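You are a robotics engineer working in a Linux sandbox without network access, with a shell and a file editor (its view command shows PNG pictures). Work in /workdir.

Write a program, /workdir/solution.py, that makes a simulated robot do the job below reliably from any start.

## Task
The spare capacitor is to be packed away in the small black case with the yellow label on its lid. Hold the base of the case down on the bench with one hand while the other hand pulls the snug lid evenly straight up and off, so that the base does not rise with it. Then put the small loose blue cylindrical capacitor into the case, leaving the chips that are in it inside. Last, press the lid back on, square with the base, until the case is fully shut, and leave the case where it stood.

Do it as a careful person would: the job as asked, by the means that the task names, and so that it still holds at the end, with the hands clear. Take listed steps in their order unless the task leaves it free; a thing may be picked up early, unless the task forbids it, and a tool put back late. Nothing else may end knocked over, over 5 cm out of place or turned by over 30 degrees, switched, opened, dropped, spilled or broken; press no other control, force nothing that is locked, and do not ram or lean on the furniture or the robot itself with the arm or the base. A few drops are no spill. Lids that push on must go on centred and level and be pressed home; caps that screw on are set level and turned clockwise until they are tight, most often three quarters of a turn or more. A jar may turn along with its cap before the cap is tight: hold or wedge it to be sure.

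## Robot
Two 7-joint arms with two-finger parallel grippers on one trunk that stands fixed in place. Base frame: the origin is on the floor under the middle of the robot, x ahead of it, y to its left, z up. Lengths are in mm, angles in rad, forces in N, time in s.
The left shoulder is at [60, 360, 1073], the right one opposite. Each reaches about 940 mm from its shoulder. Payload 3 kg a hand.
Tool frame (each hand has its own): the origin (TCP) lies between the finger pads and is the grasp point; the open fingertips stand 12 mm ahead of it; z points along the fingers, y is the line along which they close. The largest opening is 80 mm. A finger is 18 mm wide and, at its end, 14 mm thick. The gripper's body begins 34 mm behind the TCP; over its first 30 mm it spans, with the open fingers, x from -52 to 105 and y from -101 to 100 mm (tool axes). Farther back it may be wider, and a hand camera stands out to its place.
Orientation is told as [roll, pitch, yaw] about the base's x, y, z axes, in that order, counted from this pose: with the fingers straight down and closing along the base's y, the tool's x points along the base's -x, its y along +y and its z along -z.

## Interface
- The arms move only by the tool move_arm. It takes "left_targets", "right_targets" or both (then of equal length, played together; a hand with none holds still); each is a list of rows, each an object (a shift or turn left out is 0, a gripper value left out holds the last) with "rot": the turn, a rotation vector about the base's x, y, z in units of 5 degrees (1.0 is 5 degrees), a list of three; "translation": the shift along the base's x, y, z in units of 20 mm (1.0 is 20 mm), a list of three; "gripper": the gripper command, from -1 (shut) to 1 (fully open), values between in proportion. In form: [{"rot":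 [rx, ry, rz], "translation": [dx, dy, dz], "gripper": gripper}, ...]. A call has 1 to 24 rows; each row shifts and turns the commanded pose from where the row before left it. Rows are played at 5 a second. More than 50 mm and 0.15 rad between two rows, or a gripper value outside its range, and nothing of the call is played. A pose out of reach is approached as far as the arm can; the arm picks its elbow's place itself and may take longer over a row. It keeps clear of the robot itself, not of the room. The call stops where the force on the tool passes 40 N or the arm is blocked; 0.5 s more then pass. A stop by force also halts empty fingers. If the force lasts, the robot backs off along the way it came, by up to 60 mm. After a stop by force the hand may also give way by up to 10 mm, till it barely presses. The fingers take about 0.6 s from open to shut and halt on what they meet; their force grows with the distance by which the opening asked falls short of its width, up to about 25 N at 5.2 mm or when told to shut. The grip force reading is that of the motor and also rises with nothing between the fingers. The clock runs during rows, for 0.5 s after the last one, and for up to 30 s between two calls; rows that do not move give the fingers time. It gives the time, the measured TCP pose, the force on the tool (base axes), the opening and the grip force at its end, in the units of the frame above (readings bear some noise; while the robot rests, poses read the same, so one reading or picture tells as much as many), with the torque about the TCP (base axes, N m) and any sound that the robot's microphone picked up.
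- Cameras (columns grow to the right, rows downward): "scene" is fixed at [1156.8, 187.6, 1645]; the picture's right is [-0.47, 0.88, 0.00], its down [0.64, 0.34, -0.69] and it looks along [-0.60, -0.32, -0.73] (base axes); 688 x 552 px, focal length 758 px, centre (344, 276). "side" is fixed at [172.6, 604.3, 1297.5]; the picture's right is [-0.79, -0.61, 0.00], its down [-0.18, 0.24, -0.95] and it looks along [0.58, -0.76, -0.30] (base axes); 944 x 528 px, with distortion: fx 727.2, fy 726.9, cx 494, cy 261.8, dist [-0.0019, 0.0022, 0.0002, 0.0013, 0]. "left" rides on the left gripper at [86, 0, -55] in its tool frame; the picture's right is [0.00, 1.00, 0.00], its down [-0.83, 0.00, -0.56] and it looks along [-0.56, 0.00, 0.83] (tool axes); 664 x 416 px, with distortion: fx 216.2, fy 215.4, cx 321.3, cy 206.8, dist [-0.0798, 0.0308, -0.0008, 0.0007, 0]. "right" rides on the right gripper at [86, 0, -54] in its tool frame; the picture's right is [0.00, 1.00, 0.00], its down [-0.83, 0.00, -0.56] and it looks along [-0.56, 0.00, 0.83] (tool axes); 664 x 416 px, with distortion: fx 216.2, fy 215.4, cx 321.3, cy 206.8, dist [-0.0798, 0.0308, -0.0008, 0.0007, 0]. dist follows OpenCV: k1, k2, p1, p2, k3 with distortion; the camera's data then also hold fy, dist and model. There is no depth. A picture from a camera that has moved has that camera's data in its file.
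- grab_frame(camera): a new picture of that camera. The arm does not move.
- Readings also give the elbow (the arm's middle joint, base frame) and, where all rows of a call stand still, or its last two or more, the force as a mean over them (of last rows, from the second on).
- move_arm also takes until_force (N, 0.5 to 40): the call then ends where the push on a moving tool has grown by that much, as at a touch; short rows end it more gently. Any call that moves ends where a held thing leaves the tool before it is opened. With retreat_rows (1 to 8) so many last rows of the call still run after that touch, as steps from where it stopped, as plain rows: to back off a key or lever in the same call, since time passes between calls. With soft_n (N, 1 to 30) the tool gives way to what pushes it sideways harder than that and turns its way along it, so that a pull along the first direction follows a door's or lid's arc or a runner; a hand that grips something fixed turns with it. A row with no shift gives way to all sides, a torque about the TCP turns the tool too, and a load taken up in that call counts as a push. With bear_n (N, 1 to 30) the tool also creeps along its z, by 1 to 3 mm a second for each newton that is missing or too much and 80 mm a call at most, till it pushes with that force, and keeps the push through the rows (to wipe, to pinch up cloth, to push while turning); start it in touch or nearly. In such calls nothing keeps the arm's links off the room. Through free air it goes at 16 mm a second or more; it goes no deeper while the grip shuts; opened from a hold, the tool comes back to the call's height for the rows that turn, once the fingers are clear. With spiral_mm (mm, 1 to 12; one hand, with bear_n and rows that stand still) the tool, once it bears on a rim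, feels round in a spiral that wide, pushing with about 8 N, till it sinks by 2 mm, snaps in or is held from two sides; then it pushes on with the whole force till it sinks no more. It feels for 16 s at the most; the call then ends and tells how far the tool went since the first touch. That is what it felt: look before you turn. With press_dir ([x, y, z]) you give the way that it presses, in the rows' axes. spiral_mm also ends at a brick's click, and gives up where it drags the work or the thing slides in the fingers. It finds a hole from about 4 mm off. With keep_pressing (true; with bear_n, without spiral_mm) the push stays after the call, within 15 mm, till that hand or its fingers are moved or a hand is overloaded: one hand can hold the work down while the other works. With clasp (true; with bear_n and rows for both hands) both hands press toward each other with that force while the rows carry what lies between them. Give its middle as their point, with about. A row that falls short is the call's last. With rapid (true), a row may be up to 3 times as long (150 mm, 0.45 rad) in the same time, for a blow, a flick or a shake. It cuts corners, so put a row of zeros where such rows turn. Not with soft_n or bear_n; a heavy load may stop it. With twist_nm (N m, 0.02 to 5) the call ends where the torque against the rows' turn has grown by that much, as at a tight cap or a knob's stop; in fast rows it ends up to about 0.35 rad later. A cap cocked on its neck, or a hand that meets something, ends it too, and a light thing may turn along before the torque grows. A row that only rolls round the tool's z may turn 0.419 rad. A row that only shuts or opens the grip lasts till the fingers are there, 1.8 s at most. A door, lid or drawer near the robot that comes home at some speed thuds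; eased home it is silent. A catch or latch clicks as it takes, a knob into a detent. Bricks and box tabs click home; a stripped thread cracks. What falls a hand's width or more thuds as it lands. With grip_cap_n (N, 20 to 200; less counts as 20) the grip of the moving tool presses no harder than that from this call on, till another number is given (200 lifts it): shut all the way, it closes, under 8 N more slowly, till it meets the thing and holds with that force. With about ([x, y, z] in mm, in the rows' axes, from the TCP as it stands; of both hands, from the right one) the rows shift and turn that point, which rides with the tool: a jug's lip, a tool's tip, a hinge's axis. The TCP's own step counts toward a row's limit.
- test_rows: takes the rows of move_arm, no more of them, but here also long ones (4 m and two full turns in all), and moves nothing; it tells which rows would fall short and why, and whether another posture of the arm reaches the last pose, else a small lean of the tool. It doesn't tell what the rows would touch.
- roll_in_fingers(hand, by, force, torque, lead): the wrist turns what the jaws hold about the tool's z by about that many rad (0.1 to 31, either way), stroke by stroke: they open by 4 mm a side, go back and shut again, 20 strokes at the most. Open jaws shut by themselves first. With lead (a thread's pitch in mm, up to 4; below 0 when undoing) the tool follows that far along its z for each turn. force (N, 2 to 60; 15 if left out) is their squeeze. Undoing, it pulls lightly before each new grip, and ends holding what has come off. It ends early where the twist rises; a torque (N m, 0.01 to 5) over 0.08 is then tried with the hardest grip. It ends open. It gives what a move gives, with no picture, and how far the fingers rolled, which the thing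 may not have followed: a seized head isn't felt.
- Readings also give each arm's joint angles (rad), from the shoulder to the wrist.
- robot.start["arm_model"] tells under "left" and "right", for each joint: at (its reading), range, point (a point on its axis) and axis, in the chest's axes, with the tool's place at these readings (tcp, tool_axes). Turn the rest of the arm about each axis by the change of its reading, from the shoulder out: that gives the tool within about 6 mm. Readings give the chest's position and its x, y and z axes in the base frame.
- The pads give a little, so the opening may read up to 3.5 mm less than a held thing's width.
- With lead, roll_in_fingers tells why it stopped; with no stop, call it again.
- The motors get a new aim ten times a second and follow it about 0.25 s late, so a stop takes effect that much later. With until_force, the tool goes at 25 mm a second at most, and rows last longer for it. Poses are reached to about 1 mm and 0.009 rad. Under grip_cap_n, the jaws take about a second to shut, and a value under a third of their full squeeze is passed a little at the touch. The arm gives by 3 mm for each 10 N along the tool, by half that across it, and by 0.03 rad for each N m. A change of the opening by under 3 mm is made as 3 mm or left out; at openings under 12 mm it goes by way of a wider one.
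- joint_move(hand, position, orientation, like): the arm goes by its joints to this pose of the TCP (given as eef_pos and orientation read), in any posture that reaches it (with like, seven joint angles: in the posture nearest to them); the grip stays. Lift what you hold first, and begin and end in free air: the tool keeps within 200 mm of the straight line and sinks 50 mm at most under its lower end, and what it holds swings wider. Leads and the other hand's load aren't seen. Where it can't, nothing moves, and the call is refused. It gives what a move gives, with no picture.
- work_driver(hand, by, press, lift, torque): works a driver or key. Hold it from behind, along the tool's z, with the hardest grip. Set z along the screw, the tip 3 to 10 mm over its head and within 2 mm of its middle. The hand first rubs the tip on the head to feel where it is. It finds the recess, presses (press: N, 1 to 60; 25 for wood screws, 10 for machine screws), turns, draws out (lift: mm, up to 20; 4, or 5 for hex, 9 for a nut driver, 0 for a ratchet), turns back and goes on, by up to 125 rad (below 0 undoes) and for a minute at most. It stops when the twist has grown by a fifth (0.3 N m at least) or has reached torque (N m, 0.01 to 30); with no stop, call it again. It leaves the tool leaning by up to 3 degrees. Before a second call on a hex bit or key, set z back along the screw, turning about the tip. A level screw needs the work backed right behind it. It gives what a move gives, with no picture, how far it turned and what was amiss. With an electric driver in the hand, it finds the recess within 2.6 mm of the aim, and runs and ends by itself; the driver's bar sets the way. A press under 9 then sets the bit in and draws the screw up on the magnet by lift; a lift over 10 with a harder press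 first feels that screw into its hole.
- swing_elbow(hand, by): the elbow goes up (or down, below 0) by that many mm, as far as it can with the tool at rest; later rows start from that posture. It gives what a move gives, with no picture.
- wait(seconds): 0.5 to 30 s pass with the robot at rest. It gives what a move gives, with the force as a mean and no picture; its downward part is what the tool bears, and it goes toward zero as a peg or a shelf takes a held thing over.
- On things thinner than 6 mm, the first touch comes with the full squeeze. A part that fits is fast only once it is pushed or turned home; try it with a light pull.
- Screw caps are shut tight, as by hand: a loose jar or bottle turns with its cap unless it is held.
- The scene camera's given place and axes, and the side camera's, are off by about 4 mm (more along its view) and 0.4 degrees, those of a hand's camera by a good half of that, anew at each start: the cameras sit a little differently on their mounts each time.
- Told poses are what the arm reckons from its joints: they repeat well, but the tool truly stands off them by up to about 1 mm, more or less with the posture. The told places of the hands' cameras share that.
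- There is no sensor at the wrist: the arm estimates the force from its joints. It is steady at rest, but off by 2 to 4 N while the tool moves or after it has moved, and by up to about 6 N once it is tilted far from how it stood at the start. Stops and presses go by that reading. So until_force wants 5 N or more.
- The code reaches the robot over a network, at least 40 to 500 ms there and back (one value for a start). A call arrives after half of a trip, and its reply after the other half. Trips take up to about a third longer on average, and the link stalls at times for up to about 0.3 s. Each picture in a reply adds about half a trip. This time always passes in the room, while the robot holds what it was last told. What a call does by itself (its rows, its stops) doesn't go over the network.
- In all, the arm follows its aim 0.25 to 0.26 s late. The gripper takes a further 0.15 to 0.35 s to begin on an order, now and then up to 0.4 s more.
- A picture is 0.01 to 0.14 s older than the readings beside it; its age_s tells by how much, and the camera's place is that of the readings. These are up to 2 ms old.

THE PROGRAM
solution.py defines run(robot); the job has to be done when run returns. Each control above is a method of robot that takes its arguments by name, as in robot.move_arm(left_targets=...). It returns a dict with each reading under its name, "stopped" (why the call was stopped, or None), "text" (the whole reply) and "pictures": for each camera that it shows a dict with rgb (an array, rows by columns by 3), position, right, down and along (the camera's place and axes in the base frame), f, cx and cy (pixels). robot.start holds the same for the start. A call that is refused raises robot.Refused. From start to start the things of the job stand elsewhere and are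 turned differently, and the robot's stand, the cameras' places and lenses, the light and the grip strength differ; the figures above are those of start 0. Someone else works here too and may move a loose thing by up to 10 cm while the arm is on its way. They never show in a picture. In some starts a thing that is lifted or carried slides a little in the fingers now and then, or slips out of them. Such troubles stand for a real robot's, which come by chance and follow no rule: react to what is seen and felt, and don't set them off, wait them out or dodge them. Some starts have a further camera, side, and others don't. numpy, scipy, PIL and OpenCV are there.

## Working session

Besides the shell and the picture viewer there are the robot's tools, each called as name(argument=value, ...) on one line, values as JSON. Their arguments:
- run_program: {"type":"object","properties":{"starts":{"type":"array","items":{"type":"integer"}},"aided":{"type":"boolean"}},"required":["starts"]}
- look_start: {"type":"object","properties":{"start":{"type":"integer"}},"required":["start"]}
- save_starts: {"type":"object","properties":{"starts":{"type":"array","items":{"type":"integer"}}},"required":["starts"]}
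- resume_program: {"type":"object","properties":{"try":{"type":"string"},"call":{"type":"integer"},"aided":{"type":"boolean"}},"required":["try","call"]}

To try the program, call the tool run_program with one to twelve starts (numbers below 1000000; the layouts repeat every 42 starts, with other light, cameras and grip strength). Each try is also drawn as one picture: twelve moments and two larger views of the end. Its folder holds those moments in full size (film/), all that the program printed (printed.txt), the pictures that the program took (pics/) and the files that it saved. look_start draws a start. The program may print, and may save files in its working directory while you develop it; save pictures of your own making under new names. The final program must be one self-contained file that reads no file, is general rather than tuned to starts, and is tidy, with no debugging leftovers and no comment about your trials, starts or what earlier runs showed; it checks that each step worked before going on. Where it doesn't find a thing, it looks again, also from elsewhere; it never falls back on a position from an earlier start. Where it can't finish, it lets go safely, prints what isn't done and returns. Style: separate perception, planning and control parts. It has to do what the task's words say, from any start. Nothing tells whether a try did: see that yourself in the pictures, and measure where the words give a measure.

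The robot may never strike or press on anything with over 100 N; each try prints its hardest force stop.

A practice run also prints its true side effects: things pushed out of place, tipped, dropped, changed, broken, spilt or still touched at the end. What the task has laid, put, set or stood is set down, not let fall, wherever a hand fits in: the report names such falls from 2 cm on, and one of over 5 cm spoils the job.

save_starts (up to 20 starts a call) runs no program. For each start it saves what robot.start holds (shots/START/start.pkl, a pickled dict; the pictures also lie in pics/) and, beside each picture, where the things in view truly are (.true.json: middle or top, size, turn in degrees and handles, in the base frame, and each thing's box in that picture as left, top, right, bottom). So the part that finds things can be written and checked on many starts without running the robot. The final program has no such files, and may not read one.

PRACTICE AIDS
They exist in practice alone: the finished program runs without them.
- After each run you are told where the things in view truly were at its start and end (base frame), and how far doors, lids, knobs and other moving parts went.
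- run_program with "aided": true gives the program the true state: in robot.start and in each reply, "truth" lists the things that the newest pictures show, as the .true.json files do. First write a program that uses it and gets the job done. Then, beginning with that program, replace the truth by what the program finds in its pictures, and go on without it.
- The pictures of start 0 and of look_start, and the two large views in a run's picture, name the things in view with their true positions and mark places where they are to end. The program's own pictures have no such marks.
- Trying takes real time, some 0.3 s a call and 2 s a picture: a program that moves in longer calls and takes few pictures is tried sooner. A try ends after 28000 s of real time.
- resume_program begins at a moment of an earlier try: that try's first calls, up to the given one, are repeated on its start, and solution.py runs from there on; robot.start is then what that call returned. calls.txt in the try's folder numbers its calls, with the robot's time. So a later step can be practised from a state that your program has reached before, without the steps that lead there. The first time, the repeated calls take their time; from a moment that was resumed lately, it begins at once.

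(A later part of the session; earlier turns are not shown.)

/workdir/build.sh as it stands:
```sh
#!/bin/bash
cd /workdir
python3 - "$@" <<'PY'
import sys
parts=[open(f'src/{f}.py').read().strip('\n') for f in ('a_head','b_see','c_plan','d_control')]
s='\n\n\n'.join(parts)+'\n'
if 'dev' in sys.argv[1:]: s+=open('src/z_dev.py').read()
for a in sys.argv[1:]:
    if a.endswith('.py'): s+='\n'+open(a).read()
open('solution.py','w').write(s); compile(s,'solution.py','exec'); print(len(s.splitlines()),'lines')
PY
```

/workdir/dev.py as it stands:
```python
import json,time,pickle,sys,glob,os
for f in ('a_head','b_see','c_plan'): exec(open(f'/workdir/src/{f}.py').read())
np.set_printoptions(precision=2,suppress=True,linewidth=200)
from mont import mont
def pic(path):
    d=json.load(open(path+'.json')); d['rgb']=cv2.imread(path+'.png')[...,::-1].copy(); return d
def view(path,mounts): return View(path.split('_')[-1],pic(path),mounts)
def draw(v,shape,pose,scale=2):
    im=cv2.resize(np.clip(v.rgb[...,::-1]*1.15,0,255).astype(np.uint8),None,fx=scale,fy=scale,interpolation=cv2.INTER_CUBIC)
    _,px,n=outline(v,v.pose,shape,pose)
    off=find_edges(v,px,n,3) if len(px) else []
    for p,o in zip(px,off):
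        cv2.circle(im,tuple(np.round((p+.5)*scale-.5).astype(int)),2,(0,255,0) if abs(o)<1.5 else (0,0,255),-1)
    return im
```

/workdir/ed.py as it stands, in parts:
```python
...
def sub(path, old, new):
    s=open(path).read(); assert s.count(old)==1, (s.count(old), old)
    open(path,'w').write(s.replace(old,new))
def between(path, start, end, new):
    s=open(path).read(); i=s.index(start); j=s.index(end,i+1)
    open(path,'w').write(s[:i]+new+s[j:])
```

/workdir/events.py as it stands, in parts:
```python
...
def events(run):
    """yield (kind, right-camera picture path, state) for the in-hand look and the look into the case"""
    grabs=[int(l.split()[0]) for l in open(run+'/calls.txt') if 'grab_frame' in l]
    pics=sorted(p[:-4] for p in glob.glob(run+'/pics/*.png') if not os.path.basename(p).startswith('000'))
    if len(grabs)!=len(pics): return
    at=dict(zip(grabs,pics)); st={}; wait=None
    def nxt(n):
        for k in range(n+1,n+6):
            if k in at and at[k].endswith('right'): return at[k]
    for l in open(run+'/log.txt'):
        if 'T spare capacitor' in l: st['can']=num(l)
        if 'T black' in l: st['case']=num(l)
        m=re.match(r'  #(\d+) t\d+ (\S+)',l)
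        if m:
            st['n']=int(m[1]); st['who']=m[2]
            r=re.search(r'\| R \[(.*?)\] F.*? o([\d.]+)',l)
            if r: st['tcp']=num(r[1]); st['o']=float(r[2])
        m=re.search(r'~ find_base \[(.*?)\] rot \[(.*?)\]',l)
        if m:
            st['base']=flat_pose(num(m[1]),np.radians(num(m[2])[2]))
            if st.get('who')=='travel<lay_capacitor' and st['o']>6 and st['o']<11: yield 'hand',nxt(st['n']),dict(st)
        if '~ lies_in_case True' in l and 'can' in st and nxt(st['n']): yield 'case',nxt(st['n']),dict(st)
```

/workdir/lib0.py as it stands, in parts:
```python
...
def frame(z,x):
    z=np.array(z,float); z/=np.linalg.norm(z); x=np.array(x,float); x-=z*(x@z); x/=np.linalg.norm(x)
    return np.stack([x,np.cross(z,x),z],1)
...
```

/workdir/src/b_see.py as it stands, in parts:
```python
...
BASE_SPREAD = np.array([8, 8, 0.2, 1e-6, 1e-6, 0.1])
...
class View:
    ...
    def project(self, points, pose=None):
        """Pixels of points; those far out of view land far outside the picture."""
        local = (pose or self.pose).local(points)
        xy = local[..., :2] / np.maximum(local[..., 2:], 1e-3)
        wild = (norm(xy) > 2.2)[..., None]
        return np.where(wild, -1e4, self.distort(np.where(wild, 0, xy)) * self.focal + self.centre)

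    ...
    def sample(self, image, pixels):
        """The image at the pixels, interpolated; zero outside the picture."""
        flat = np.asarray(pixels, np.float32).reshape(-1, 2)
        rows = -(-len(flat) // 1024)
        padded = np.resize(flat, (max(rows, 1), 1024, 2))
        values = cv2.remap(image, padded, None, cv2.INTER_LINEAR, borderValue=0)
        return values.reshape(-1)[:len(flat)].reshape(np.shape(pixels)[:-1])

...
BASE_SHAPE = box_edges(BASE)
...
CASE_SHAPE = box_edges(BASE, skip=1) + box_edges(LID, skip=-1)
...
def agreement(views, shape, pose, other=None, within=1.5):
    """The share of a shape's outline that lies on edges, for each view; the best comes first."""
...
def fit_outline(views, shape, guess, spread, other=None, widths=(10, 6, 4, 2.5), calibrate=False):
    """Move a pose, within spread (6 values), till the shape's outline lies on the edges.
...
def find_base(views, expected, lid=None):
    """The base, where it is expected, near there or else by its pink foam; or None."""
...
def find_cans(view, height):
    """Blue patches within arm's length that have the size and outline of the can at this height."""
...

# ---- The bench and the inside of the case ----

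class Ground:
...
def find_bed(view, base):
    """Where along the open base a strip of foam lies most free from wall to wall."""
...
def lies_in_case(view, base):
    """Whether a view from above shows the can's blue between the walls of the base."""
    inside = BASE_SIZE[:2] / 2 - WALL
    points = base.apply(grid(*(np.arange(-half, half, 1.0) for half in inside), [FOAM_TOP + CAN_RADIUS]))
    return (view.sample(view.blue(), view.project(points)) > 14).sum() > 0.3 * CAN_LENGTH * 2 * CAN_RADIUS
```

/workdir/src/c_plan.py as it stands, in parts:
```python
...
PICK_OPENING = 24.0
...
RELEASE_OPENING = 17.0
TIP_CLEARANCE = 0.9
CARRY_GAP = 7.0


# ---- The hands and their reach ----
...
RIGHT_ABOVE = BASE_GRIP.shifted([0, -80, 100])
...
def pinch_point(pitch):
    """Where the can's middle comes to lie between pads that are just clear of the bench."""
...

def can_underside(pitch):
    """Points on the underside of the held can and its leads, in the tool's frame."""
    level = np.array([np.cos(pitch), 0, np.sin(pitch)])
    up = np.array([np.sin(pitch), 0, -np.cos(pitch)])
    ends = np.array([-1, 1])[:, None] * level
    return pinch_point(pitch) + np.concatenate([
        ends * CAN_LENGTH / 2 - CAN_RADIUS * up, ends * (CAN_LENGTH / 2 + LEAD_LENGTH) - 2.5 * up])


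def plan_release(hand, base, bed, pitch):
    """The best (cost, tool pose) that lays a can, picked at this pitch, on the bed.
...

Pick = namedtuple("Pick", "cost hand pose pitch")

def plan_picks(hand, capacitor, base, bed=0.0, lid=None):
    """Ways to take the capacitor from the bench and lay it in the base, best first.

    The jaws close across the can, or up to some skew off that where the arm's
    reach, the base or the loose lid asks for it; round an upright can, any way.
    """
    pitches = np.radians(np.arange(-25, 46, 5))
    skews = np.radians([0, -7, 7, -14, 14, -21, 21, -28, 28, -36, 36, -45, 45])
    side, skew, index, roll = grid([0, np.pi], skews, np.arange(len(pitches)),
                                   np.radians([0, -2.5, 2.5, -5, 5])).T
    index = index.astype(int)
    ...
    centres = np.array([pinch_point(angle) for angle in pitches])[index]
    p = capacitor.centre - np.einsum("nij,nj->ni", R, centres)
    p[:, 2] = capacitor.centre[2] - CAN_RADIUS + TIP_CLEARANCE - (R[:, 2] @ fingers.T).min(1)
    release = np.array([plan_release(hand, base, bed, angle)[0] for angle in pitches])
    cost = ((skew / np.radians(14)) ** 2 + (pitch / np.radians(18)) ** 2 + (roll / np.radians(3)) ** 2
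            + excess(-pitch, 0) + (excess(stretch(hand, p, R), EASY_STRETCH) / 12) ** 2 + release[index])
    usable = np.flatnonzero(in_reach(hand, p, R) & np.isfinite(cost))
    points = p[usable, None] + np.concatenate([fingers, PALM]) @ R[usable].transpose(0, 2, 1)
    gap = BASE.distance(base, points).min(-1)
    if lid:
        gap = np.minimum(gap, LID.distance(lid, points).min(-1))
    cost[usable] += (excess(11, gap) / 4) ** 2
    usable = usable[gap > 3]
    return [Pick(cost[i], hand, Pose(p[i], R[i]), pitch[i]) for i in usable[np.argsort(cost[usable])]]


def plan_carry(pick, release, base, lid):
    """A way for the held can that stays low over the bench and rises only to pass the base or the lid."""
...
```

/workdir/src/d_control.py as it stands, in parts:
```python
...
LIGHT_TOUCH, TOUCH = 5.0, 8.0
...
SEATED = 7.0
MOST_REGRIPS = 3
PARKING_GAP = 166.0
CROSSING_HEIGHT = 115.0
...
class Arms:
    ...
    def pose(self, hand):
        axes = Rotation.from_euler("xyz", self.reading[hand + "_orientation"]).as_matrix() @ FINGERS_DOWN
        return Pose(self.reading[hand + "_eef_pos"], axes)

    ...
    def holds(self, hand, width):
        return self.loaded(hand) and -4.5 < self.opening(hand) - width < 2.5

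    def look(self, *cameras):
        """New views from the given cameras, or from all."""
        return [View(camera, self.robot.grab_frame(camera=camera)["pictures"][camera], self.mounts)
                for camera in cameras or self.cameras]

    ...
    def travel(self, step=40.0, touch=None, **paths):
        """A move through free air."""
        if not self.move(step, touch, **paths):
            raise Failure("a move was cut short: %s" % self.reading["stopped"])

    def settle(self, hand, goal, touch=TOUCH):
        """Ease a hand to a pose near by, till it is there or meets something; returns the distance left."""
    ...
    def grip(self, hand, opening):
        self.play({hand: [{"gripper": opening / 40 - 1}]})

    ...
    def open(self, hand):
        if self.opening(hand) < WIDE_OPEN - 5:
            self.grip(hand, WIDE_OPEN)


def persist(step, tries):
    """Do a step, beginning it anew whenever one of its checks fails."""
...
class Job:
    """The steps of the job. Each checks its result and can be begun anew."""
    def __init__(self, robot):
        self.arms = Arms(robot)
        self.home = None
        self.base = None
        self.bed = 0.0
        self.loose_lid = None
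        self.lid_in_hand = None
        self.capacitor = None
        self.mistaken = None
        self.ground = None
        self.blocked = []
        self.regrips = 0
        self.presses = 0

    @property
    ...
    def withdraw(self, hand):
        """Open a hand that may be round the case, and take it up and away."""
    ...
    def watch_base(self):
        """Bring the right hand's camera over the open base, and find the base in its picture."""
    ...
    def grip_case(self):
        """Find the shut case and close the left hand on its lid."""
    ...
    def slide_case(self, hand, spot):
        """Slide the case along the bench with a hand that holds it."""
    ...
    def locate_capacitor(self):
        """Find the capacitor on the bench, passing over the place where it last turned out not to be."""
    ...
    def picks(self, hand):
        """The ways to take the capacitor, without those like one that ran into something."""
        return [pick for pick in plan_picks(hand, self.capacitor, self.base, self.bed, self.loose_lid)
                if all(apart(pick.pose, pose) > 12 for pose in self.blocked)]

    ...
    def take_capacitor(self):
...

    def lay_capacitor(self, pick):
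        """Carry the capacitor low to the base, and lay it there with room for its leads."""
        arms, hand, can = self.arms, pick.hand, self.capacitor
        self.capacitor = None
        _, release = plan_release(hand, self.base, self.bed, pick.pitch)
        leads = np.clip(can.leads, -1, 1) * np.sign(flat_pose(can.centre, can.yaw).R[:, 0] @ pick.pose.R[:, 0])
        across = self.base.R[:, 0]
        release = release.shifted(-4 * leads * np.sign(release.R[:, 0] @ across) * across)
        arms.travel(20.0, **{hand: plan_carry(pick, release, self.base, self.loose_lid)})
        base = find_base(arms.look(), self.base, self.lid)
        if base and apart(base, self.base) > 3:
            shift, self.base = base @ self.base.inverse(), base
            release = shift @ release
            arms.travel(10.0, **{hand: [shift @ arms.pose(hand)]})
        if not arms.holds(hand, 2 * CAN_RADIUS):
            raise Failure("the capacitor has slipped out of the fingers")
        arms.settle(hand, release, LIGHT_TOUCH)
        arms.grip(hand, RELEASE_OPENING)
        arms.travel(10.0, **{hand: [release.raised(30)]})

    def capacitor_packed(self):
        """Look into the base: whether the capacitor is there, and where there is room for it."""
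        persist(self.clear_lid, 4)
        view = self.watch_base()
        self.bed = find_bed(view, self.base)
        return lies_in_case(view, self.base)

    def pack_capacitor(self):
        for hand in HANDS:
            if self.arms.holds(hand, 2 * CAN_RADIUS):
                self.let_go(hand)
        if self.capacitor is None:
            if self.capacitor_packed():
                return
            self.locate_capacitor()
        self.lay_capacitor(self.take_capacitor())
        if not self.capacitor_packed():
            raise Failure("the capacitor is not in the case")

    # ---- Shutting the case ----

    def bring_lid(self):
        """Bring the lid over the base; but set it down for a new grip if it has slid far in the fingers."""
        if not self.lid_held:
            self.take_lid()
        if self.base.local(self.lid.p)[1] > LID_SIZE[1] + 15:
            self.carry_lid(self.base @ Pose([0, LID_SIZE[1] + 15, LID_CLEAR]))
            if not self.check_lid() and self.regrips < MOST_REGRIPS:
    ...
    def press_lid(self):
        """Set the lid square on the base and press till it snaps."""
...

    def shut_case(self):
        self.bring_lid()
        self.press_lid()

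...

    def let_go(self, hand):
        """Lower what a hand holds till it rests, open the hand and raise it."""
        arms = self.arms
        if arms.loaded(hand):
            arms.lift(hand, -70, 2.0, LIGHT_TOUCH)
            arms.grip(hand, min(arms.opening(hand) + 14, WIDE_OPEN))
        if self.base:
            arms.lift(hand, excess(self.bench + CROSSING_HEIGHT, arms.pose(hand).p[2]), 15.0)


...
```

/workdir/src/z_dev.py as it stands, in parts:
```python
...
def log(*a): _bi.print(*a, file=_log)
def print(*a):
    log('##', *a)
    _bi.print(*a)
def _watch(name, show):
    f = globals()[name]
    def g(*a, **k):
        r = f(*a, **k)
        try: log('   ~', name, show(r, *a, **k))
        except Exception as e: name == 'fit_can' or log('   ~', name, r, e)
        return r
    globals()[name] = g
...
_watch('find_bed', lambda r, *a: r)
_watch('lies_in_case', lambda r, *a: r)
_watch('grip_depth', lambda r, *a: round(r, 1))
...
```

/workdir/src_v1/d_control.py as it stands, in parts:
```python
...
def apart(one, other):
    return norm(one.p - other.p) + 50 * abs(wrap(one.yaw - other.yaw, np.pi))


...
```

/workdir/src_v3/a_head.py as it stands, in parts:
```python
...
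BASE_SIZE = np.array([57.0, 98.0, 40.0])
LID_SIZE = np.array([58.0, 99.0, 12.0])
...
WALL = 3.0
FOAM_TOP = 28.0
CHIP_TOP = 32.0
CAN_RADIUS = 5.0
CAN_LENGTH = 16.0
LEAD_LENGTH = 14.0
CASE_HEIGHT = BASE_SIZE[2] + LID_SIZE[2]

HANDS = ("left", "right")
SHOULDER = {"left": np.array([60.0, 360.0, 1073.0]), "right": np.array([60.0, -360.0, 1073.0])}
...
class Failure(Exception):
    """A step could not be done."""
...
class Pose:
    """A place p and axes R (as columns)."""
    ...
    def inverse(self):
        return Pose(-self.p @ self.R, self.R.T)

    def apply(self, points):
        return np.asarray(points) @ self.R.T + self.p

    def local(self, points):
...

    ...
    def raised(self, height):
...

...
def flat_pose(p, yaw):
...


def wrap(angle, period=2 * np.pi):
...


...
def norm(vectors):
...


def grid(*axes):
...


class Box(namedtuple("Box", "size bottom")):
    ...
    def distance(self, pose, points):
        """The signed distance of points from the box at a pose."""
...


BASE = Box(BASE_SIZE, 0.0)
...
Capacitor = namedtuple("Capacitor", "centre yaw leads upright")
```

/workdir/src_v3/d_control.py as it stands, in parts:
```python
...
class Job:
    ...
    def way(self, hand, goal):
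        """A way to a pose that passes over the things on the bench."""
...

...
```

View /tmp/v.png

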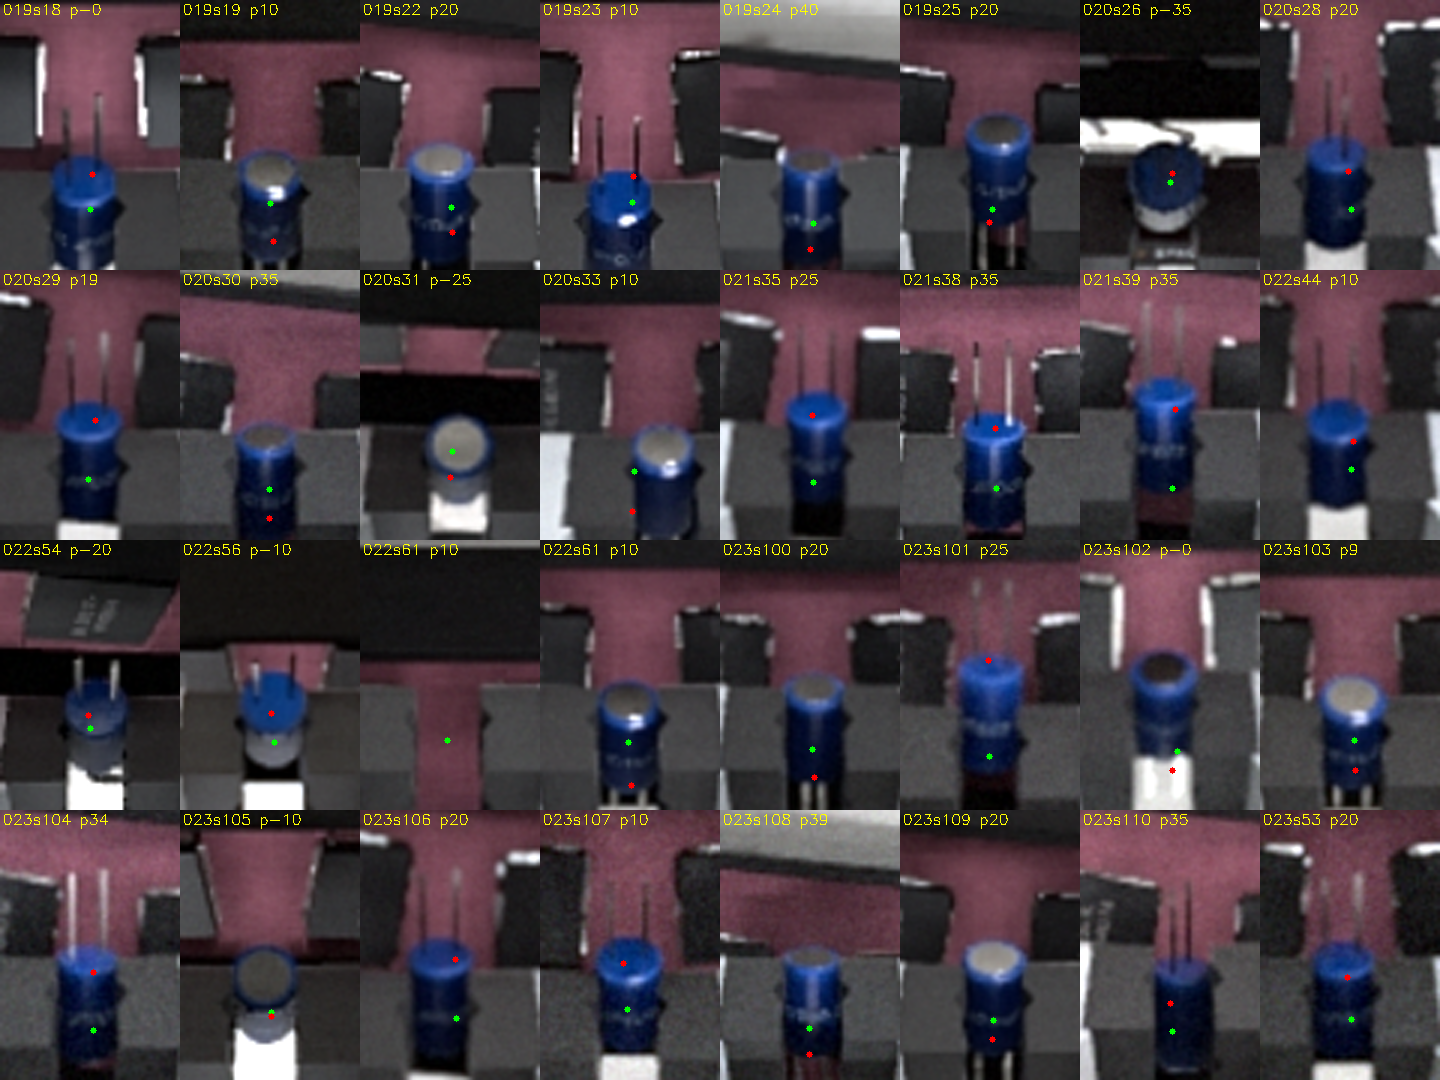

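```bash
cd /workdir; cat > t_hand.py <<'E'
from events import *
def ahead(view, frame, thr):
    along = np.arange(-28, 28.1, 0.5)
    strip = frame.apply(grid(along, np.arange(-6, 6.1), [0]))
    blue = along[view.sample(view.blue(), view.project(strip)).reshape(len(along), -1).max(1) > thr]
    return ((blue.min() + blue.max()) / 2, np.ptp(blue)) if len(blue) > 10 else (0,0)
out=[]
for run in sorted(glob.glob('runs/*')):
    if run[5:8]<'009' or not os.path.exists(run+'/log.txt'): continue
    for kind,p,st in events(run):
        if kind!='hand' or 'can' not in st or not p: continue
        v=view(p,{})
        cam=v.told; Rt=np.array([[0,1,0],[-0.83,0,-0.56],[-0.56,0,0.83]]).T
        R=cam.R@np.linalg.inv(Rt); tool=Pose(st['tcp'],R)
        pitch=np.arcsin(R[2,0]); c=tool.apply(pinch_point(pitch))
        fr=flat_pose(c,tool.yaw); a=np.radians(st['can'][3])
        body=np.array(st['can'][:3])+7*np.array([np.cos(a),np.sin(a),0])
        out.append((np.degrees(pitch),run[5:].replace('_start','s'),fr.local(body)[0],fr.local(body)[2],ahead(v,fr,11),ahead(v,fr,18)))
for o in sorted(out): print('p%.0f %s true %.1f dz %.1f | %.1f (%.0f) | %.1f (%.0f)'%(*o[:4],*o[4],*o[5]))
E
python3 t_hand.py | paste - - 
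```

```text
p-35 020s26 true 3.1 dz -0.6 | 0.0 (56) | 0.0 (0)	p-25 020s31 true 1.0 dz 2.9 | -4.0 (39) | 0.0 (0)
p-20 022s54 true 0.8 dz 0.5 | 8.0 (24) | 0.0 (0)	p-10 022s56 true 4.1 dz 1.0 | 11.5 (19) | 12.2 (16)
p-10 023s105 true -0.7 dz -3.2 | 4.2 (28) | 0.0 (0)	p-0 019s18 true 0.4 dz -0.9 | -2.0 (30) | 5.5 (14)
p-0 023s102 true 1.7 dz -0.3 | 10.5 (21) | 14.8 (12)	p9 023s103 true 1.0 dz 0.4 | 1.0 (22) | 5.2 (12)
p10 020s33 true -0.6 dz 1.0 | -2.5 (22) | 2.8 (10)	p10 019s23 true -1.3 dz 0.4 | -6.0 (25) | -0.2 (14)
p10 019s19 true -2.0 dz -0.7 | -1.2 (22) | 4.5 (9)	p10 022s61 true 34.2 dz -45.7 | 0.0 (0) | 0.0 (0)
p10 022s61 true -1.5 dz 0.7 | 0.5 (22) | 0.0 (0)	p10 022s44 true 0.1 dz 1.7 | 3.2 (20) | 7.0 (13)
p10 023s107 true 2.9 dz 0.9 | 2.5 (23) | 3.8 (20)	p19 020s29 true 4.1 dz 0.9 | 3.8 (20) | 8.2 (10)
p20 023s106 true 2.5 dz -1.9 | 4.2 (20) | 10.2 (8)	p20 023s109 true 3.6 dz 0.2 | 4.2 (18) | 8.8 (6)
p20 020s28 true 1.2 dz 2.0 | 3.0 (20) | 9.5 (7)	p20 019s25 true 5.3 dz 0.9 | 6.5 (19) | 10.2 (10)
p20 023s53 true 1.8 dz 1.8 | 4.0 (20) | 8.0 (11)	p20 023s100 true 2.2 dz 0.6 | 3.8 (18) | 8.8 (6)
p20 019s22 true 3.2 dz 1.2 | 0.2 (20) | 4.8 (10)	p25 023s101 true 9.5 dz 0.6 | 7.2 (20) | 8.0 (18)
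p25 021s35 true 6.6 dz 4.6 | 6.2 (18) | 10.2 (10)	p34 023s104 true 3.0 dz 1.6 | 4.8 (18) | 8.8 (10)
p35 021s38 true 4.0 dz 4.4 | 3.0 (19) | 7.2 (10)	p35 021s39 true 6.5 dz 2.5 | 8.8 (18) | 12.8 (10)
p35 020s30 true 2.0 dz -0.3 | 0.5 (18) | 5.5 (7)	p35 023s110 true -1.9 dz 1.6 | 3.2 (18) | 0.0 (0)
p39 023s108 true 2.9 dz 0.2 | 4.2 (16) | 7.0 (8)	p40 019s24 true 2.7 dz -0.6 | 3.2 (16) | 5.8 (8)
```

```bash
cd /workdir; cat > t_case.py <<'E'
from events import *
out=[];ims=[]
for run in sorted(glob.glob('runs/*')):
    if run[5:8]<'009' or not os.path.exists(run+'/log.txt'): continue
    for kind,p,st in events(run):
        if kind!='case': continue
        v=view(p,{}); base=st['base']
        base=fit_outline([v],BASE_SHAPE,base,BASE_SPREAD)
        tb=flat_pose([*st['case'][:2],850],np.radians(st['case'][3]))
        a=np.radians(st['can'][3]); d=np.array([np.cos(a),np.sin(a),0])
        body=tb.local(np.array(st['can'][:3])+7*d); tip=tb.local(np.array(st['can'][:3])-15*d)
        cans=[c for c in find_cans(v,base.p[2]+FOAM_TOP+CAN_RADIUS+1.5) if BASE.distance(base,c.centre)<3]
        s='%s true body %s tip %s'%(run[5:].replace('_start','s'),body.round(0),tip[:2].round(0))
        for c in cans:
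            u=np.array([np.cos(c.yaw),np.sin(c.yaw),0]); sg=np.sign(u@-d)
            s+=' | err %s dyaw %.0f leads %d %s'%((base.local(c.centre)-body)[:2].round(0),np.degrees(wrap(c.yaw-a,np.pi)),c.leads*sg,'UP'*c.upright)
        print(s)
        q=v.project(base.apply([0,0,33])).astype(int)
        im=cv2.resize(np.clip(v.rgb[q[1]-40:q[1]+40,q[0]-45:q[0]+45,::-1]*1.4,0,255).astype(np.uint8),None,fx=2,fy=2,interpolation=cv2.INTER_CUBIC)
        cv2.putText(im,run[5:].replace('_start','s'),(2,14),0,0.5,(0,255,255),1); ims.append(im)
ims+= [ims[0]*0]*(-len(ims)%8)
cv2.imwrite('/tmp/v.png',np.vstack([np.hstack(ims[i:i+8]) for i in range(0,len(ims),8)]))
E
python3 t_case.py | tr -s ' ' | sed 's/\. / /g; s/\.\]/]/g'
```

```text
010s9 true body [-2 -0 33] tip [20 0] | err [ 1 -1] dyaw 0 leads 0 
018s10 true body [ 16 -13 39] tip [ -6 -15] | err [ 0 -0] dyaw -15 leads 1 
018s11 true body [-3 0 33] tip [19 -0] | err [0 0] dyaw -2 leads 0 
018s12 true body [10 2 33] tip [-12 2] | err [ 1 -1] dyaw 3 leads 1 
018s13 true body [ 8 -0 33] tip [-14 -3] | err [ 1 -2] dyaw -2 leads 1 
018s14 true body [-3 1 33] tip [-25 2] | err [ 0 -0] dyaw -2 leads 0 
018s15 true body [ 1 -4 33] tip [-21 -5] | err [ 1 -1] dyaw 2 leads 1 
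018s16 true body [ 2 1 33] tip [-20 1] | err [ 1 -1] dyaw 1 leads 0 
018s17 true body [-2 -1 33] tip [20 -2] | err [-0 -2] dyaw -1 leads 1 
018s8 true body [ 0 2 33] tip [22 2] | err [-0 -2] dyaw -3 leads 0 
018s9 true body [-2 -2 33] tip [-24 -1] | err [ 0 -1] dyaw -1 leads 1 
019s18 true body [-2 1 33] tip [20 2] | err [1 1] dyaw -0 leads 0 
019s19 true body [-2 2 33] tip [-24 1] | err [-0 -1] dyaw 0 leads 1 
019s22 true body [-3 -0 33] tip [-25 -3] | err [ 1 -0] dyaw -1 leads 1 
019s23 true body [-3 1 33] tip [19 1] | err [-1 2] dyaw -1 leads 1 
019s24 true body [ 1 2 33] tip [-21 4] | err [ 0 -0] dyaw -1 leads 0 
019s25 true body [ 2 -0 33] tip [-20 -3] | err [ 1 -3] dyaw -0 leads 1 
020s26 true body [-4 -0 33] tip [-26 0] | err [ 1 -1] dyaw -2 leads 0 
020s27 true body [ 17 -36 42] tip [ 30 -54] | err [ 2 -1] dyaw 14 leads 0 
020s28 true body [-1 0 33] tip [21 0] | err [ 0 -2] dyaw -2 leads 0 
020s29 true body [-1 -2 33] tip [21 1] | err [0 0] dyaw 1 leads 0 
020s30 true body [-0 -1 33] tip [-22 -4] | err [-0 1] dyaw -0 leads 1 
020s31 true body [-2 1 33] tip [20 3] | err [ 1 -5] dyaw -0 leads 0 
020s33 true body [-2 -3 33] tip [-24 -3] | err [ 1 -1] dyaw -3 leads 1 
021s34 true body [ 3 1 33] tip [25 2] | err [-0 0] dyaw 1 leads 0 
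021s35 true body [-2 0 33] tip [20 3] | err [ 3 -4] dyaw -0 leads 0 
021s36 true body [ 18 -17 33] tip [21 5] | err [1 0] dyaw -0 leads 1 
021s37 true body [ 0 1 33] tip [22 0] | err [ 1 -0] dyaw -0 leads 1 
021s38 true body [ 7 -1 37] tip [29 -1] | err [-0 1] dyaw 9 leads 1 
021s39 true body [ 3 0 33] tip [25 2] | err [-1 0] dyaw 0 leads 0 
022s44 true body [-5 1 33] tip [17 1] | err [ 1 -2] dyaw -3 leads 0 
022s54 true body [-3 15 37] tip [-25 15] | err [ 1 -1] dyaw 1 leads 1 
022s56 true body [-3 1 33] tip [18 -6] | err [ 1 -1] dyaw -1 leads 0 
022s61 true body [-0 2 33] tip [-22 1] | err [-0 -2] dyaw -1 leads 0 
023s100 true body [-2 -1 33] tip [-24 -1] | err [ 1 -3] dyaw -1 leads 0 
023s101 true body [ 6 0 37] tip [28 0] | err [1 1] dyaw 7 leads 0 
023s102 true body [-0 1 33] tip [-22 1] | err [ 0 -3] dyaw 2 leads 0 
023s103 true body [ 1 0 33] tip [-21 -1] | err [ 1 -1] dyaw 1 leads 1 
023s104 true body [ 2 2 33] tip [24 2] | err [ 1 -1] dyaw -1 leads 0 
023s105 true body [-3 -0 33] tip [19 0] | err [-1 4] dyaw 0 leads 1 
023s106 true body [-7 1 33] tip [15 4] | err [0 1] dyaw -1 leads 0 
023s107 true body [ 1 -2 33] tip [23 -3] | err [-0 -1] dyaw -1 leads 0 
023s108 true body [ 1 1 33] tip [-21 -2] | err [-1 -4] dyaw 1 leads 1 
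023s109 true body [-3 -2 33] tip [-25 -3] | err [ 0 -0] dyaw 1 leads 1 
023s110 true body [ 3 -3 33] tip [25 -5] | err [-1 -1] dyaw 0 leads 0 
023s53 true body [ 1 -0 33] tip [23 1] | err [ 1 -1] dyaw 1 leads 0 
```

```bash
cd /workdir; for r in 023_start109 019_start22 023_start100 023_start104 023_start110; do echo == $r; grep -v "spare chip" runs/$r/log.txt | grep -A14 "grip<pinch\|grip<take_capacitor.* o[89]\." | grep "lay_cap\|spare cap\|find_base" | tail -10 | sed 's/F\[[^]]*\]//; s/  */ /g' | cut -c1-110; done
```

```text
== 023_start109
 #55 t77 travel<lay_capacitor | R [778.8, 98.2, 913.0] o8.9 g20.1
 T spare capacitor [776. 98. 903. 6. 10.]
 ~ find_base [778.22 99.1 850.06] rot [-0. 0. -0.06] [1. 0.89 0.77 0.71]
 #60 t80 settle<lay_capacitor | R [779.0, 98.8, 898.1] o8.6 g19.9
 T spare capacitor [776. 98. 888. 6. 10.]
 #61 t81 settle<lay_capacitor | R [778.9, 98.8, 897.9] o8.6 g20.4
 #62 t82 settle<lay_capacitor | R [779.0, 99.6, 898.9] o8.6 g19.8
 #63 t84 grip<lay_capacitor | R [779.0, 99.5, 898.9] o16.8 g0.0
 T spare capacitor [769. 98. 883. 4. 11.]
 #64 t85 travel<lay_capacitor | R [778.8, 99.5, 928.0] o16.8 g0.1
== 019_start22
 #85 t95 travel<lay_capacitor | R [773.5, 5.2, 894.6] o8.9 g19.3
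 T spare capacitor [ 777. 12. 889. -107. 27.]
 #86 t100 travel<lay_capacitor | R [778.2, 99.4, 916.0] o8.9 g19.0
 T spare capacitor [775. 99. 907. 6. 6.]
 ~ find_base [777.61 98.99 850.64] rot [ 0. -0. -0.01] [0.89 0.58 0.45]
 #90 t102 settle<lay_capacitor | R [778.6, 98.9, 899.1] o8.9 g19.5
 T spare capacitor [775. 98. 890. 6. 6.]
 #91 t104 grip<lay_capacitor | R [778.7, 98.7, 898.0] o16.9 g0.1
 T spare capacitor [769. 99. 883. 8. 11.]
 #92 t105 travel<lay_capacitor | R [778.9, 99.4, 929.3] o16.9 g0.2
== 023_start100
 T spare capacitor [726. 90. 905. -50. 133.]
 #82 t118 travel<lay_capacitor | R [729.3, 148.3, 913.6] o9.0 g20.0
 T spare capacitor [725. 148. 904. 0. 124.]
 ~ find_base [727.63 149.02 850.18] rot [ 0. -0. -0.04] [1. 0.86 0.83 0.7 ]
 #87 t121 settle<lay_capacitor | R [729.4, 148.4, 899.0] o9.0 g19.9
 T spare capacitor [725. 148. 890. 0. 124.]
 #88 t122 grip<lay_capacitor | R [729.7, 148.3, 898.6] o17.0 g0.0
 T spare capacitor [720. 148. 883. -1. 146.]
 #89 t124 travel<lay_capacitor | R [729.2, 148.3, 928.2] o17.0 g0.1
 ~ find_base [727.89 148.2 850.2 ] rot [ 0. -0. -0.03] [1. 1. 0.97 0.63]
== 023_start104
 T spare capacitor [700. 152. 855. 149. 14.]
 #53 t71 travel<lay_capacitor | R [771.1, 150.0, 914.3] o9.0 g18.6
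 T spare capacitor [ 782. 151. 905. -174. 17.]
 ~ find_base [777.83 149.5 850.5 ] rot [ 0. 0. -0.02] [1. 0.93 0.88 0.84]
 #58 t74 settle<lay_capacitor | R [771.4, 150.0, 899.1] o9.0 g17.8
 T spare capacitor [ 782. 151. 890. -174. 17.]
 #59 t75 grip<lay_capacitor | R [771.3, 150.0, 899.3] o17.0 g0.1
 T spare capacitor [788. 151. 883. 179. 11.]
 #60 t77 travel<lay_capacitor | R [771.1, 149.7, 928.8] o17.0 g0.1
 ~ find_base [777.52 148.93 850.4 ] rot [-0. 0. 0.02] [1. 1. 1. 0.5]
== 023_start110
 T spare capacitor [ 834. 6. 856. -161. 120.]
 #87 t129 travel<lay_capacitor | R [808.9, 94.0, 914.3] o9.0 g23.9
 T spare capacitor [ 815. 95. 905. -173. 120.]
 ~ find_base [816.2 91.57 850.46] rot [-0. -0. -0.02] [0.96 0.94 0.69 0.65]
 #92 t133 settle<lay_capacitor | R [809.7, 92.3, 899.0] o9.0 g23.2
 T spare capacitor [ 816. 93. 890. -173. 120.]
 #93 t134 grip<lay_capacitor | R [809.7, 92.3, 899.1] o16.9 g0.0
 T spare capacitor [825. 88. 883. 175. 18.]
 #94 t136 travel<lay_capacitor | R [810.1, 92.8, 929.5] o16.9 g0.0
 ~ find_base [815.95 92.03 850.3 ] rot [-0. -0. -0.03] [1. 1. 1. 0.65]
```

```bash
cd /workdir; cat > drift.py <<'E'
import glob,re,sys,numpy as np
num=lambda s:[float(x) for x in re.findall(r'-?\d+\.?\d*',s)]
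for f in sorted(glob.glob('runs/*/log.txt')):
    if f[5:8]<sys.argv[1]: continue
    T=None;T0=None;case=None
    for l in open(f):
        if 'T spare capacitor' in l: T=num(l)
        if 'T black' in l: case=num(l)
        if 'grip<lay_capacitor' in l and T: T0=list(T)
        if '~ lies_in_case' in l and T0:
            a=np.radians(T0[3]); u=-np.array([np.cos(a),np.sin(a)])
            a=np.radians(T[3]); w=-np.array([np.cos(a),np.sin(a)])
            tip=np.array(T[:2])+15*w-case[:2]
            print(f[5:-8].replace('_start','s'),'drift %.0f fall %.0f tip %.0f'%((np.array(T[:2])-T0[:2])@u,T0[2]-T[2],abs(tip[0])));T0=None
E
python3 drift.py 009 | paste - - - - -
```

```text
010s9 drift 2 fall 6 tip 20	016s8 drift -1 fall 4 tip 16	018s10 drift -6 fall 0 tip 6	018s11 drift 2 fall 7 tip 19	018s12 drift -6 fall 7 tip 12
018s13 drift -2 fall 6 tip 14	018s14 drift -1 fall 2 tip 25	018s15 drift 4 fall 6 tip 21	018s16 drift 4 fall 7 tip 20	018s17 drift 6 fall 5 tip 20
018s8 drift 5 fall 6 tip 22	018s9 drift 8 fall 6 tip 24	019s18 drift 3 fall 5 tip 20	019s19 drift 4 fall 4 tip 24	019s22 drift 6 fall 7 tip 25
019s23 drift 2 fall 6 tip 19	019s24 drift 3 fall 3 tip 21	019s25 drift 4 fall 6 tip 20	020s26 drift 2 fall 5 tip 26	020s28 drift 6 fall 7 tip 21
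020s29 drift 2 fall 6 tip 21	020s30 drift -1 fall 4 tip 22	020s31 drift 1 fall 0 tip 3	020s31 drift 3 fall 8 tip 20	020s33 drift 4 fall 7 tip 24
021s34 drift 0 fall 0 tip 59	021s34 drift 6 fall 4 tip 25	021s35 drift 2 fall 9 tip 20	021s37 drift 0 fall 0 tip 71	021s37 drift 4 fall 4 tip 22
021s38 drift 9 fall 5 tip 29	021s39 drift 4 fall 8 tip 25	022s44 drift 0 fall 7 tip 17	022s54 drift 3 fall 5 tip 25	022s56 drift -30 fall 20 tip 18
022s61 drift 3 fall 6 tip 22	023s100 drift 5 fall 7 tip 24	023s101 drift 3 fall 2 tip 28	023s102 drift 6 fall 5 tip 22	023s103 drift 3 fall 6 tip 21
023s104 drift 6 fall 7 tip 24	023s105 drift -1 fall 3 tip 19	023s106 drift -2 fall 3 tip 15	023s107 drift 2 fall 6 tip 23	023s108 drift 5 fall 6 tip 21
023s109 drift 7 fall 5 tip 25	023s110 drift 8 fall 7 tip 25	023s53 drift 7 fall 6 tip 23		
```

```bash
cd /workdir; rm -rf src_v4; cp -r src src_v4; cat > /tmp/e.py <<'E'
import sys; sys.path.insert(0,'/workdir')
from ed import *
sub(A,"CASE_HEIGHT = BASE_SIZE[2] + LID_SIZE[2]\n","CASE_HEIGHT = BASE_SIZE[2] + LID_SIZE[2]\nINNER_HALVES = BASE_SIZE[:2] / 2 - WALL\n")

sub(B,'''# ---- The bench and the inside of the case ----
''','''def find_creep(view, frame):
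    """How far along a frame's x the held can sits; 0 where it is seen too nearly end-on."""
    along = np.arange(-28, 28.1, 0.5)
    strip = view.project(frame.apply(grid(along, np.arange(-6, 6.1), [0])))
    blue = along[view.sample(view.blue(), strip).reshape(len(along), -1).max(1) > 11]
    ahead, _, above = frame.local(view.pose.p)
    return (blue.min() + blue.max()) / 2 if len(blue) > 20 and above > 1.3 * ahead else 0.0


# ---- The bench and the inside of the case ----
''')
sub(B,'''    inside = BASE_SIZE[:2] / 2 - WALL
    points = base.apply(grid(*(np.arange(-half, half, 1.0) for half in inside), [FOAM_TOP + CAN_RADIUS]))
    return (view.sample(view.blue(), view.project(points)) > 14).sum() > 0.3 * CAN_LENGTH * 2 * CAN_RADIUS
''','''    points = base.apply(grid(*(np.arange(-half, half, 1.0) for half in INNER_HALVES), [FOAM_TOP + CAN_RADIUS]))
    return (view.sample(view.blue(), view.project(points)) > 14).sum() > 0.3 * CAN_LENGTH * 2 * CAN_RADIUS


def find_sticking_out(view, base, laid):
    """The can in the base if it stands on end or its leads may lie over a wall; else None.

    laid is the can as it was let go there, if it was.
    """
    for can in find_cans(view, base.p[2] + CHIP_TOP + CAN_RADIUS):
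        if BASE.distance(base, can.centre) < 0:
            can = can._replace(leads=can.leads + (laid.leads * np.cos(can.yaw - laid.yaw) if laid else 0))
            sides = np.sign([can.leads] if abs(can.leads) > 0.5 else [-1, 1])
            tips = flat_pose(can.centre, can.yaw).apply(grid(sides * (CAN_LENGTH / 2 + LEAD_LENGTH), [0], [0]))
            if can.upright or (np.abs(base.local(tips)[:, :2]) > INNER_HALVES).any():
                return can
    return None
''')

sub(C,"CARRY_GAP = 7.0\n","CARRY_GAP = 7.0\nLEAD_ROOM = 10.0\n")
sub(C,'''def can_underside(pitch):''','''def wall_gap(base, p, R, opening):
    """How far fingers that reach into the base stay from its walls."""
    tips = grid(np.arange(-9, 10, 3), [-opening / 2 - 15, opening / 2 + 15], np.arange(-3, 13, 3))
    tips = base.local(p[..., None, :] + tips @ np.swapaxes(R, -1, -2))
    gaps = (INNER_HALVES - np.abs(tips[..., :2])).min(-1)
    return np.where(tips[..., 2] < BASE_SIZE[2] + 2, gaps, np.inf).min(-1)


def can_underside(pitch):''')
sub(C,'''Pick = namedtuple(''','''def set_back(release, base, by):
    """A release, moved across the base away from the camera's side, as far as the walls let the fingers."""
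    across = base.R[:, 0] * np.sign(release.R[:, 0] @ base.R[:, 0])
    places = release.p - np.linspace(by, 0, 20)[:, None] * across
    gaps = wall_gap(base, places, release.R, RELEASE_OPENING)
    return Pose(places[(gaps >= min(2.5, gaps[-1])).argmax()], release.R)


Pick = namedtuple(''')
sub(C,'''    """Ways to take the capacitor from the bench and lay it in the base, best first.
''','''    """Ways to take the capacitor, from the bench or the base, and lay it in the base; best first.
''')
sub(C,'''    gap = BASE.distance(base, points).min(-1)
    if lid:''','''    if BASE.distance(base, capacitor.centre) < 0:
        gap = wall_gap(base, p[usable], R[usable], PICK_OPENING)
    else:
        gap = BASE.distance(base, points).min(-1)
    if lid:''')

sub(D,"MOST_REGRIPS = 3\n","MOST_REGRIPS = MOST_TUCKS = 3\n")
sub(D,"        self.mistaken = None\n        self.ground","        self.laid = None\n        self.mistaken = None\n        self.ground")
sub(D,"        self.regrips = 0\n","        self.regrips = 0\n        self.tucks = 0\n")
between(D,"    def lay_capacitor(self, pick):","    # ---- Shutting the case ----",'''    def lay_capacitor(self, pick):
        """Carry the capacitor low to the base, and lay it there with room for its leads."""
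        arms, hand, can = self.arms, pick.hand, self.capacitor
        self.capacitor = self.laid = None
        leads = can.leads * np.sign(np.cos(can.yaw - pick.pose.yaw))
        room = LEAD_ROOM * np.sign(np.round(leads))
        _, release = plan_release(hand, self.base, self.bed, pick.pitch)
        arms.travel(20.0, **{hand: plan_carry(pick, set_back(release, self.base, room), self.base, self.loose_lid)})

        views, tool = arms.look(), arms.pose(hand)
        if not arms.holds(hand, 2 * CAN_RADIUS):
            raise Failure("the capacitor has slipped out of the fingers")
        creep = find_creep(views[arms.cameras.index(hand)], flat_pose(tool.apply(pinch_point(pick.pitch)), tool.yaw))
        base = find_base(views, self.base, self.lid)
        if base and apart(base, self.base) > 3:
            release, self.base = base @ self.base.inverse() @ release, base
        release = set_back(release, self.base, room + creep)
        arms.travel(10.0, **{hand: [release.raised(tool.p[2] - release.p[2])]})

        arms.settle(hand, release, LIGHT_TOUCH)
        if arms.holds(hand, 2 * CAN_RADIUS):
            self.laid = Capacitor(release.p, release.yaw, leads, False)
        arms.grip(hand, RELEASE_OPENING)
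        arms.travel(10.0, **{hand: [release.raised(30)]})

    def capacitor_packed(self):
        """Look into the base: whether the capacitor is there, or else where there is room for it."""
        persist(self.clear_lid, 4)
        view = self.watch_base()
        if lies_in_case(view, self.base):
            return True
        self.bed = find_bed(view, self.base)
        return False

    def tuck_in_capacitor(self):
        """Lay the capacitor anew if it would be in the lid's way."""
        try:
            self.capacitor = find_sticking_out(self.arms.look("right")[0], self.base, self.laid)
            if self.capacitor and self.tucks < MOST_TUCKS and self.picks("right"):
                self.tucks += 1
                self.lay_capacitor(self.take_capacitor())
                raise Failure("the capacitor stuck out of the case")
        finally:
            self.capacitor = None

    def pack_capacitor(self):
        for hand in HANDS:
            if self.arms.holds(hand, 2 * CAN_RADIUS):
                self.let_go(hand)
        if self.capacitor is None and not self.capacitor_packed():
            self.locate_capacitor()
        if self.capacitor:
            self.lay_capacitor(self.take_capacitor())
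            if not self.capacitor_packed():
                raise Failure("the capacitor is not in the case")
        self.tuck_in_capacitor()

''')
between(D,"    def shut_case(self):","    def let_go(self, hand):",'''    def put_case_back(self):
        """Slide the case by its lid to where it stood, and take the hands away."""
        self.arms.travel(right=[self.base @ RIGHT_ABOVE])
        self.slide_case("left", self.home)
        self.withdraw("left")

    def shut_case(self):
        """Put the lid on; after a press that failed, first see whether the capacitor is in its way."""
        if self.presses:
            persist(self.pack_capacitor, 8)
        self.bring_lid()
        self.press_lid()
        self.put_case_back()
        if "pop" in self.arms.sounds.rpartition("snap")[2]:
            raise Failure("the lid has sprung up again")

    def leave_case(self):
        """Look the shut case over, and put it back if it is not where it stood."""
        views = self.arms.look()
        case = fit_outline(views, CASE_SHAPE, self.base, BASE_SPREAD)
        if apart(case, self.home) > 8 or agreement(views, CASE_SHAPE, case)[0] < 0.6:
            self.grip_case()
            self.put_case_back()
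            raise Failure("the shut case was not seen where it stood")

''')
sub(Z,"_watch('lies_in_case'","_watch('find_creep', lambda r, *a: r)\n_watch('find_sticking_out', lambda c, v, b, l: (c and (b.local(c.centre), round(np.degrees(c.yaw)), c.leads, c.upright), l and l.leads))\n_watch('set_back', lambda r, rel, b, by: (round(by, 1), round(norm(r.p - rel.p), 1)))\n_watch('lies_in_case'")
E
python3 /tmp/e.py; cat ed.py; git -C /workdir status 2>/dev/null | head -1; diff <(cat src_v4/d_control.py) src/d_control.py | grep -c '^[<>]'
```

```text
A,B,C,D=[f'/workdir/src/{f}.py' for f in ('a_head','b_see','c_plan','d_control')]
Z='/workdir/src/z_dev.py'
def sub(path, old, new):
    s=open(path).read(); assert s.count(old)==1, (s.count(old), old)
    open(path,'w').write(s.replace(old,new))
def between(path, start, end, new):
    s=open(path).read(); i=s.index(start); j=s.index(end,i+1)
    open(path,'w').write(s[:i]+new+s[j:])
81
```

```bash
cd /workdir; cat > exp9.py <<'E'
# emulated troubles taken from a queue (dev only)
import fcntl
with open('/workdir/queue.txt', 'r+') as _f:
    fcntl.flock(_f, fcntl.LOCK_EX); _q = _f.read().split('\n'); _f.seek(0); _f.truncate(); _f.write('\n'.join(_q[1:]))
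_plan = eval(_q[0] or '{}')
log('## Trying emulation', _plan)
_room = LEAD_ROOM
_lay = Job.lay_capacitor
def lay_capacitor(s, pick):
    global LEAD_ROOM
    LEAD_ROOM = _plan.get('room', _room)
    _lay(s, pick)
    if s.laid: _plan.pop('room', 0)
Job.lay_capacitor = lay_capacitor
_tuck = Job.tuck_in_capacitor
def tuck_in_capacitor(s):
    if not (_plan.get('blind') and not s.presses): _tuck(s)
Job.tuck_in_capacitor = tuck_in_capacitor
E
printf "%s\n" "{}" "{'room':-4}" "{'room':-7}" "{'room':-10}" "{'room':-4,'blind':1}" "{'room':-7,'blind':1}" "{'room':-10,'blind':1}" "{'room':-2}" > queue.txt; ./build.sh dev exp9.py
```

```text
1714 lines
```

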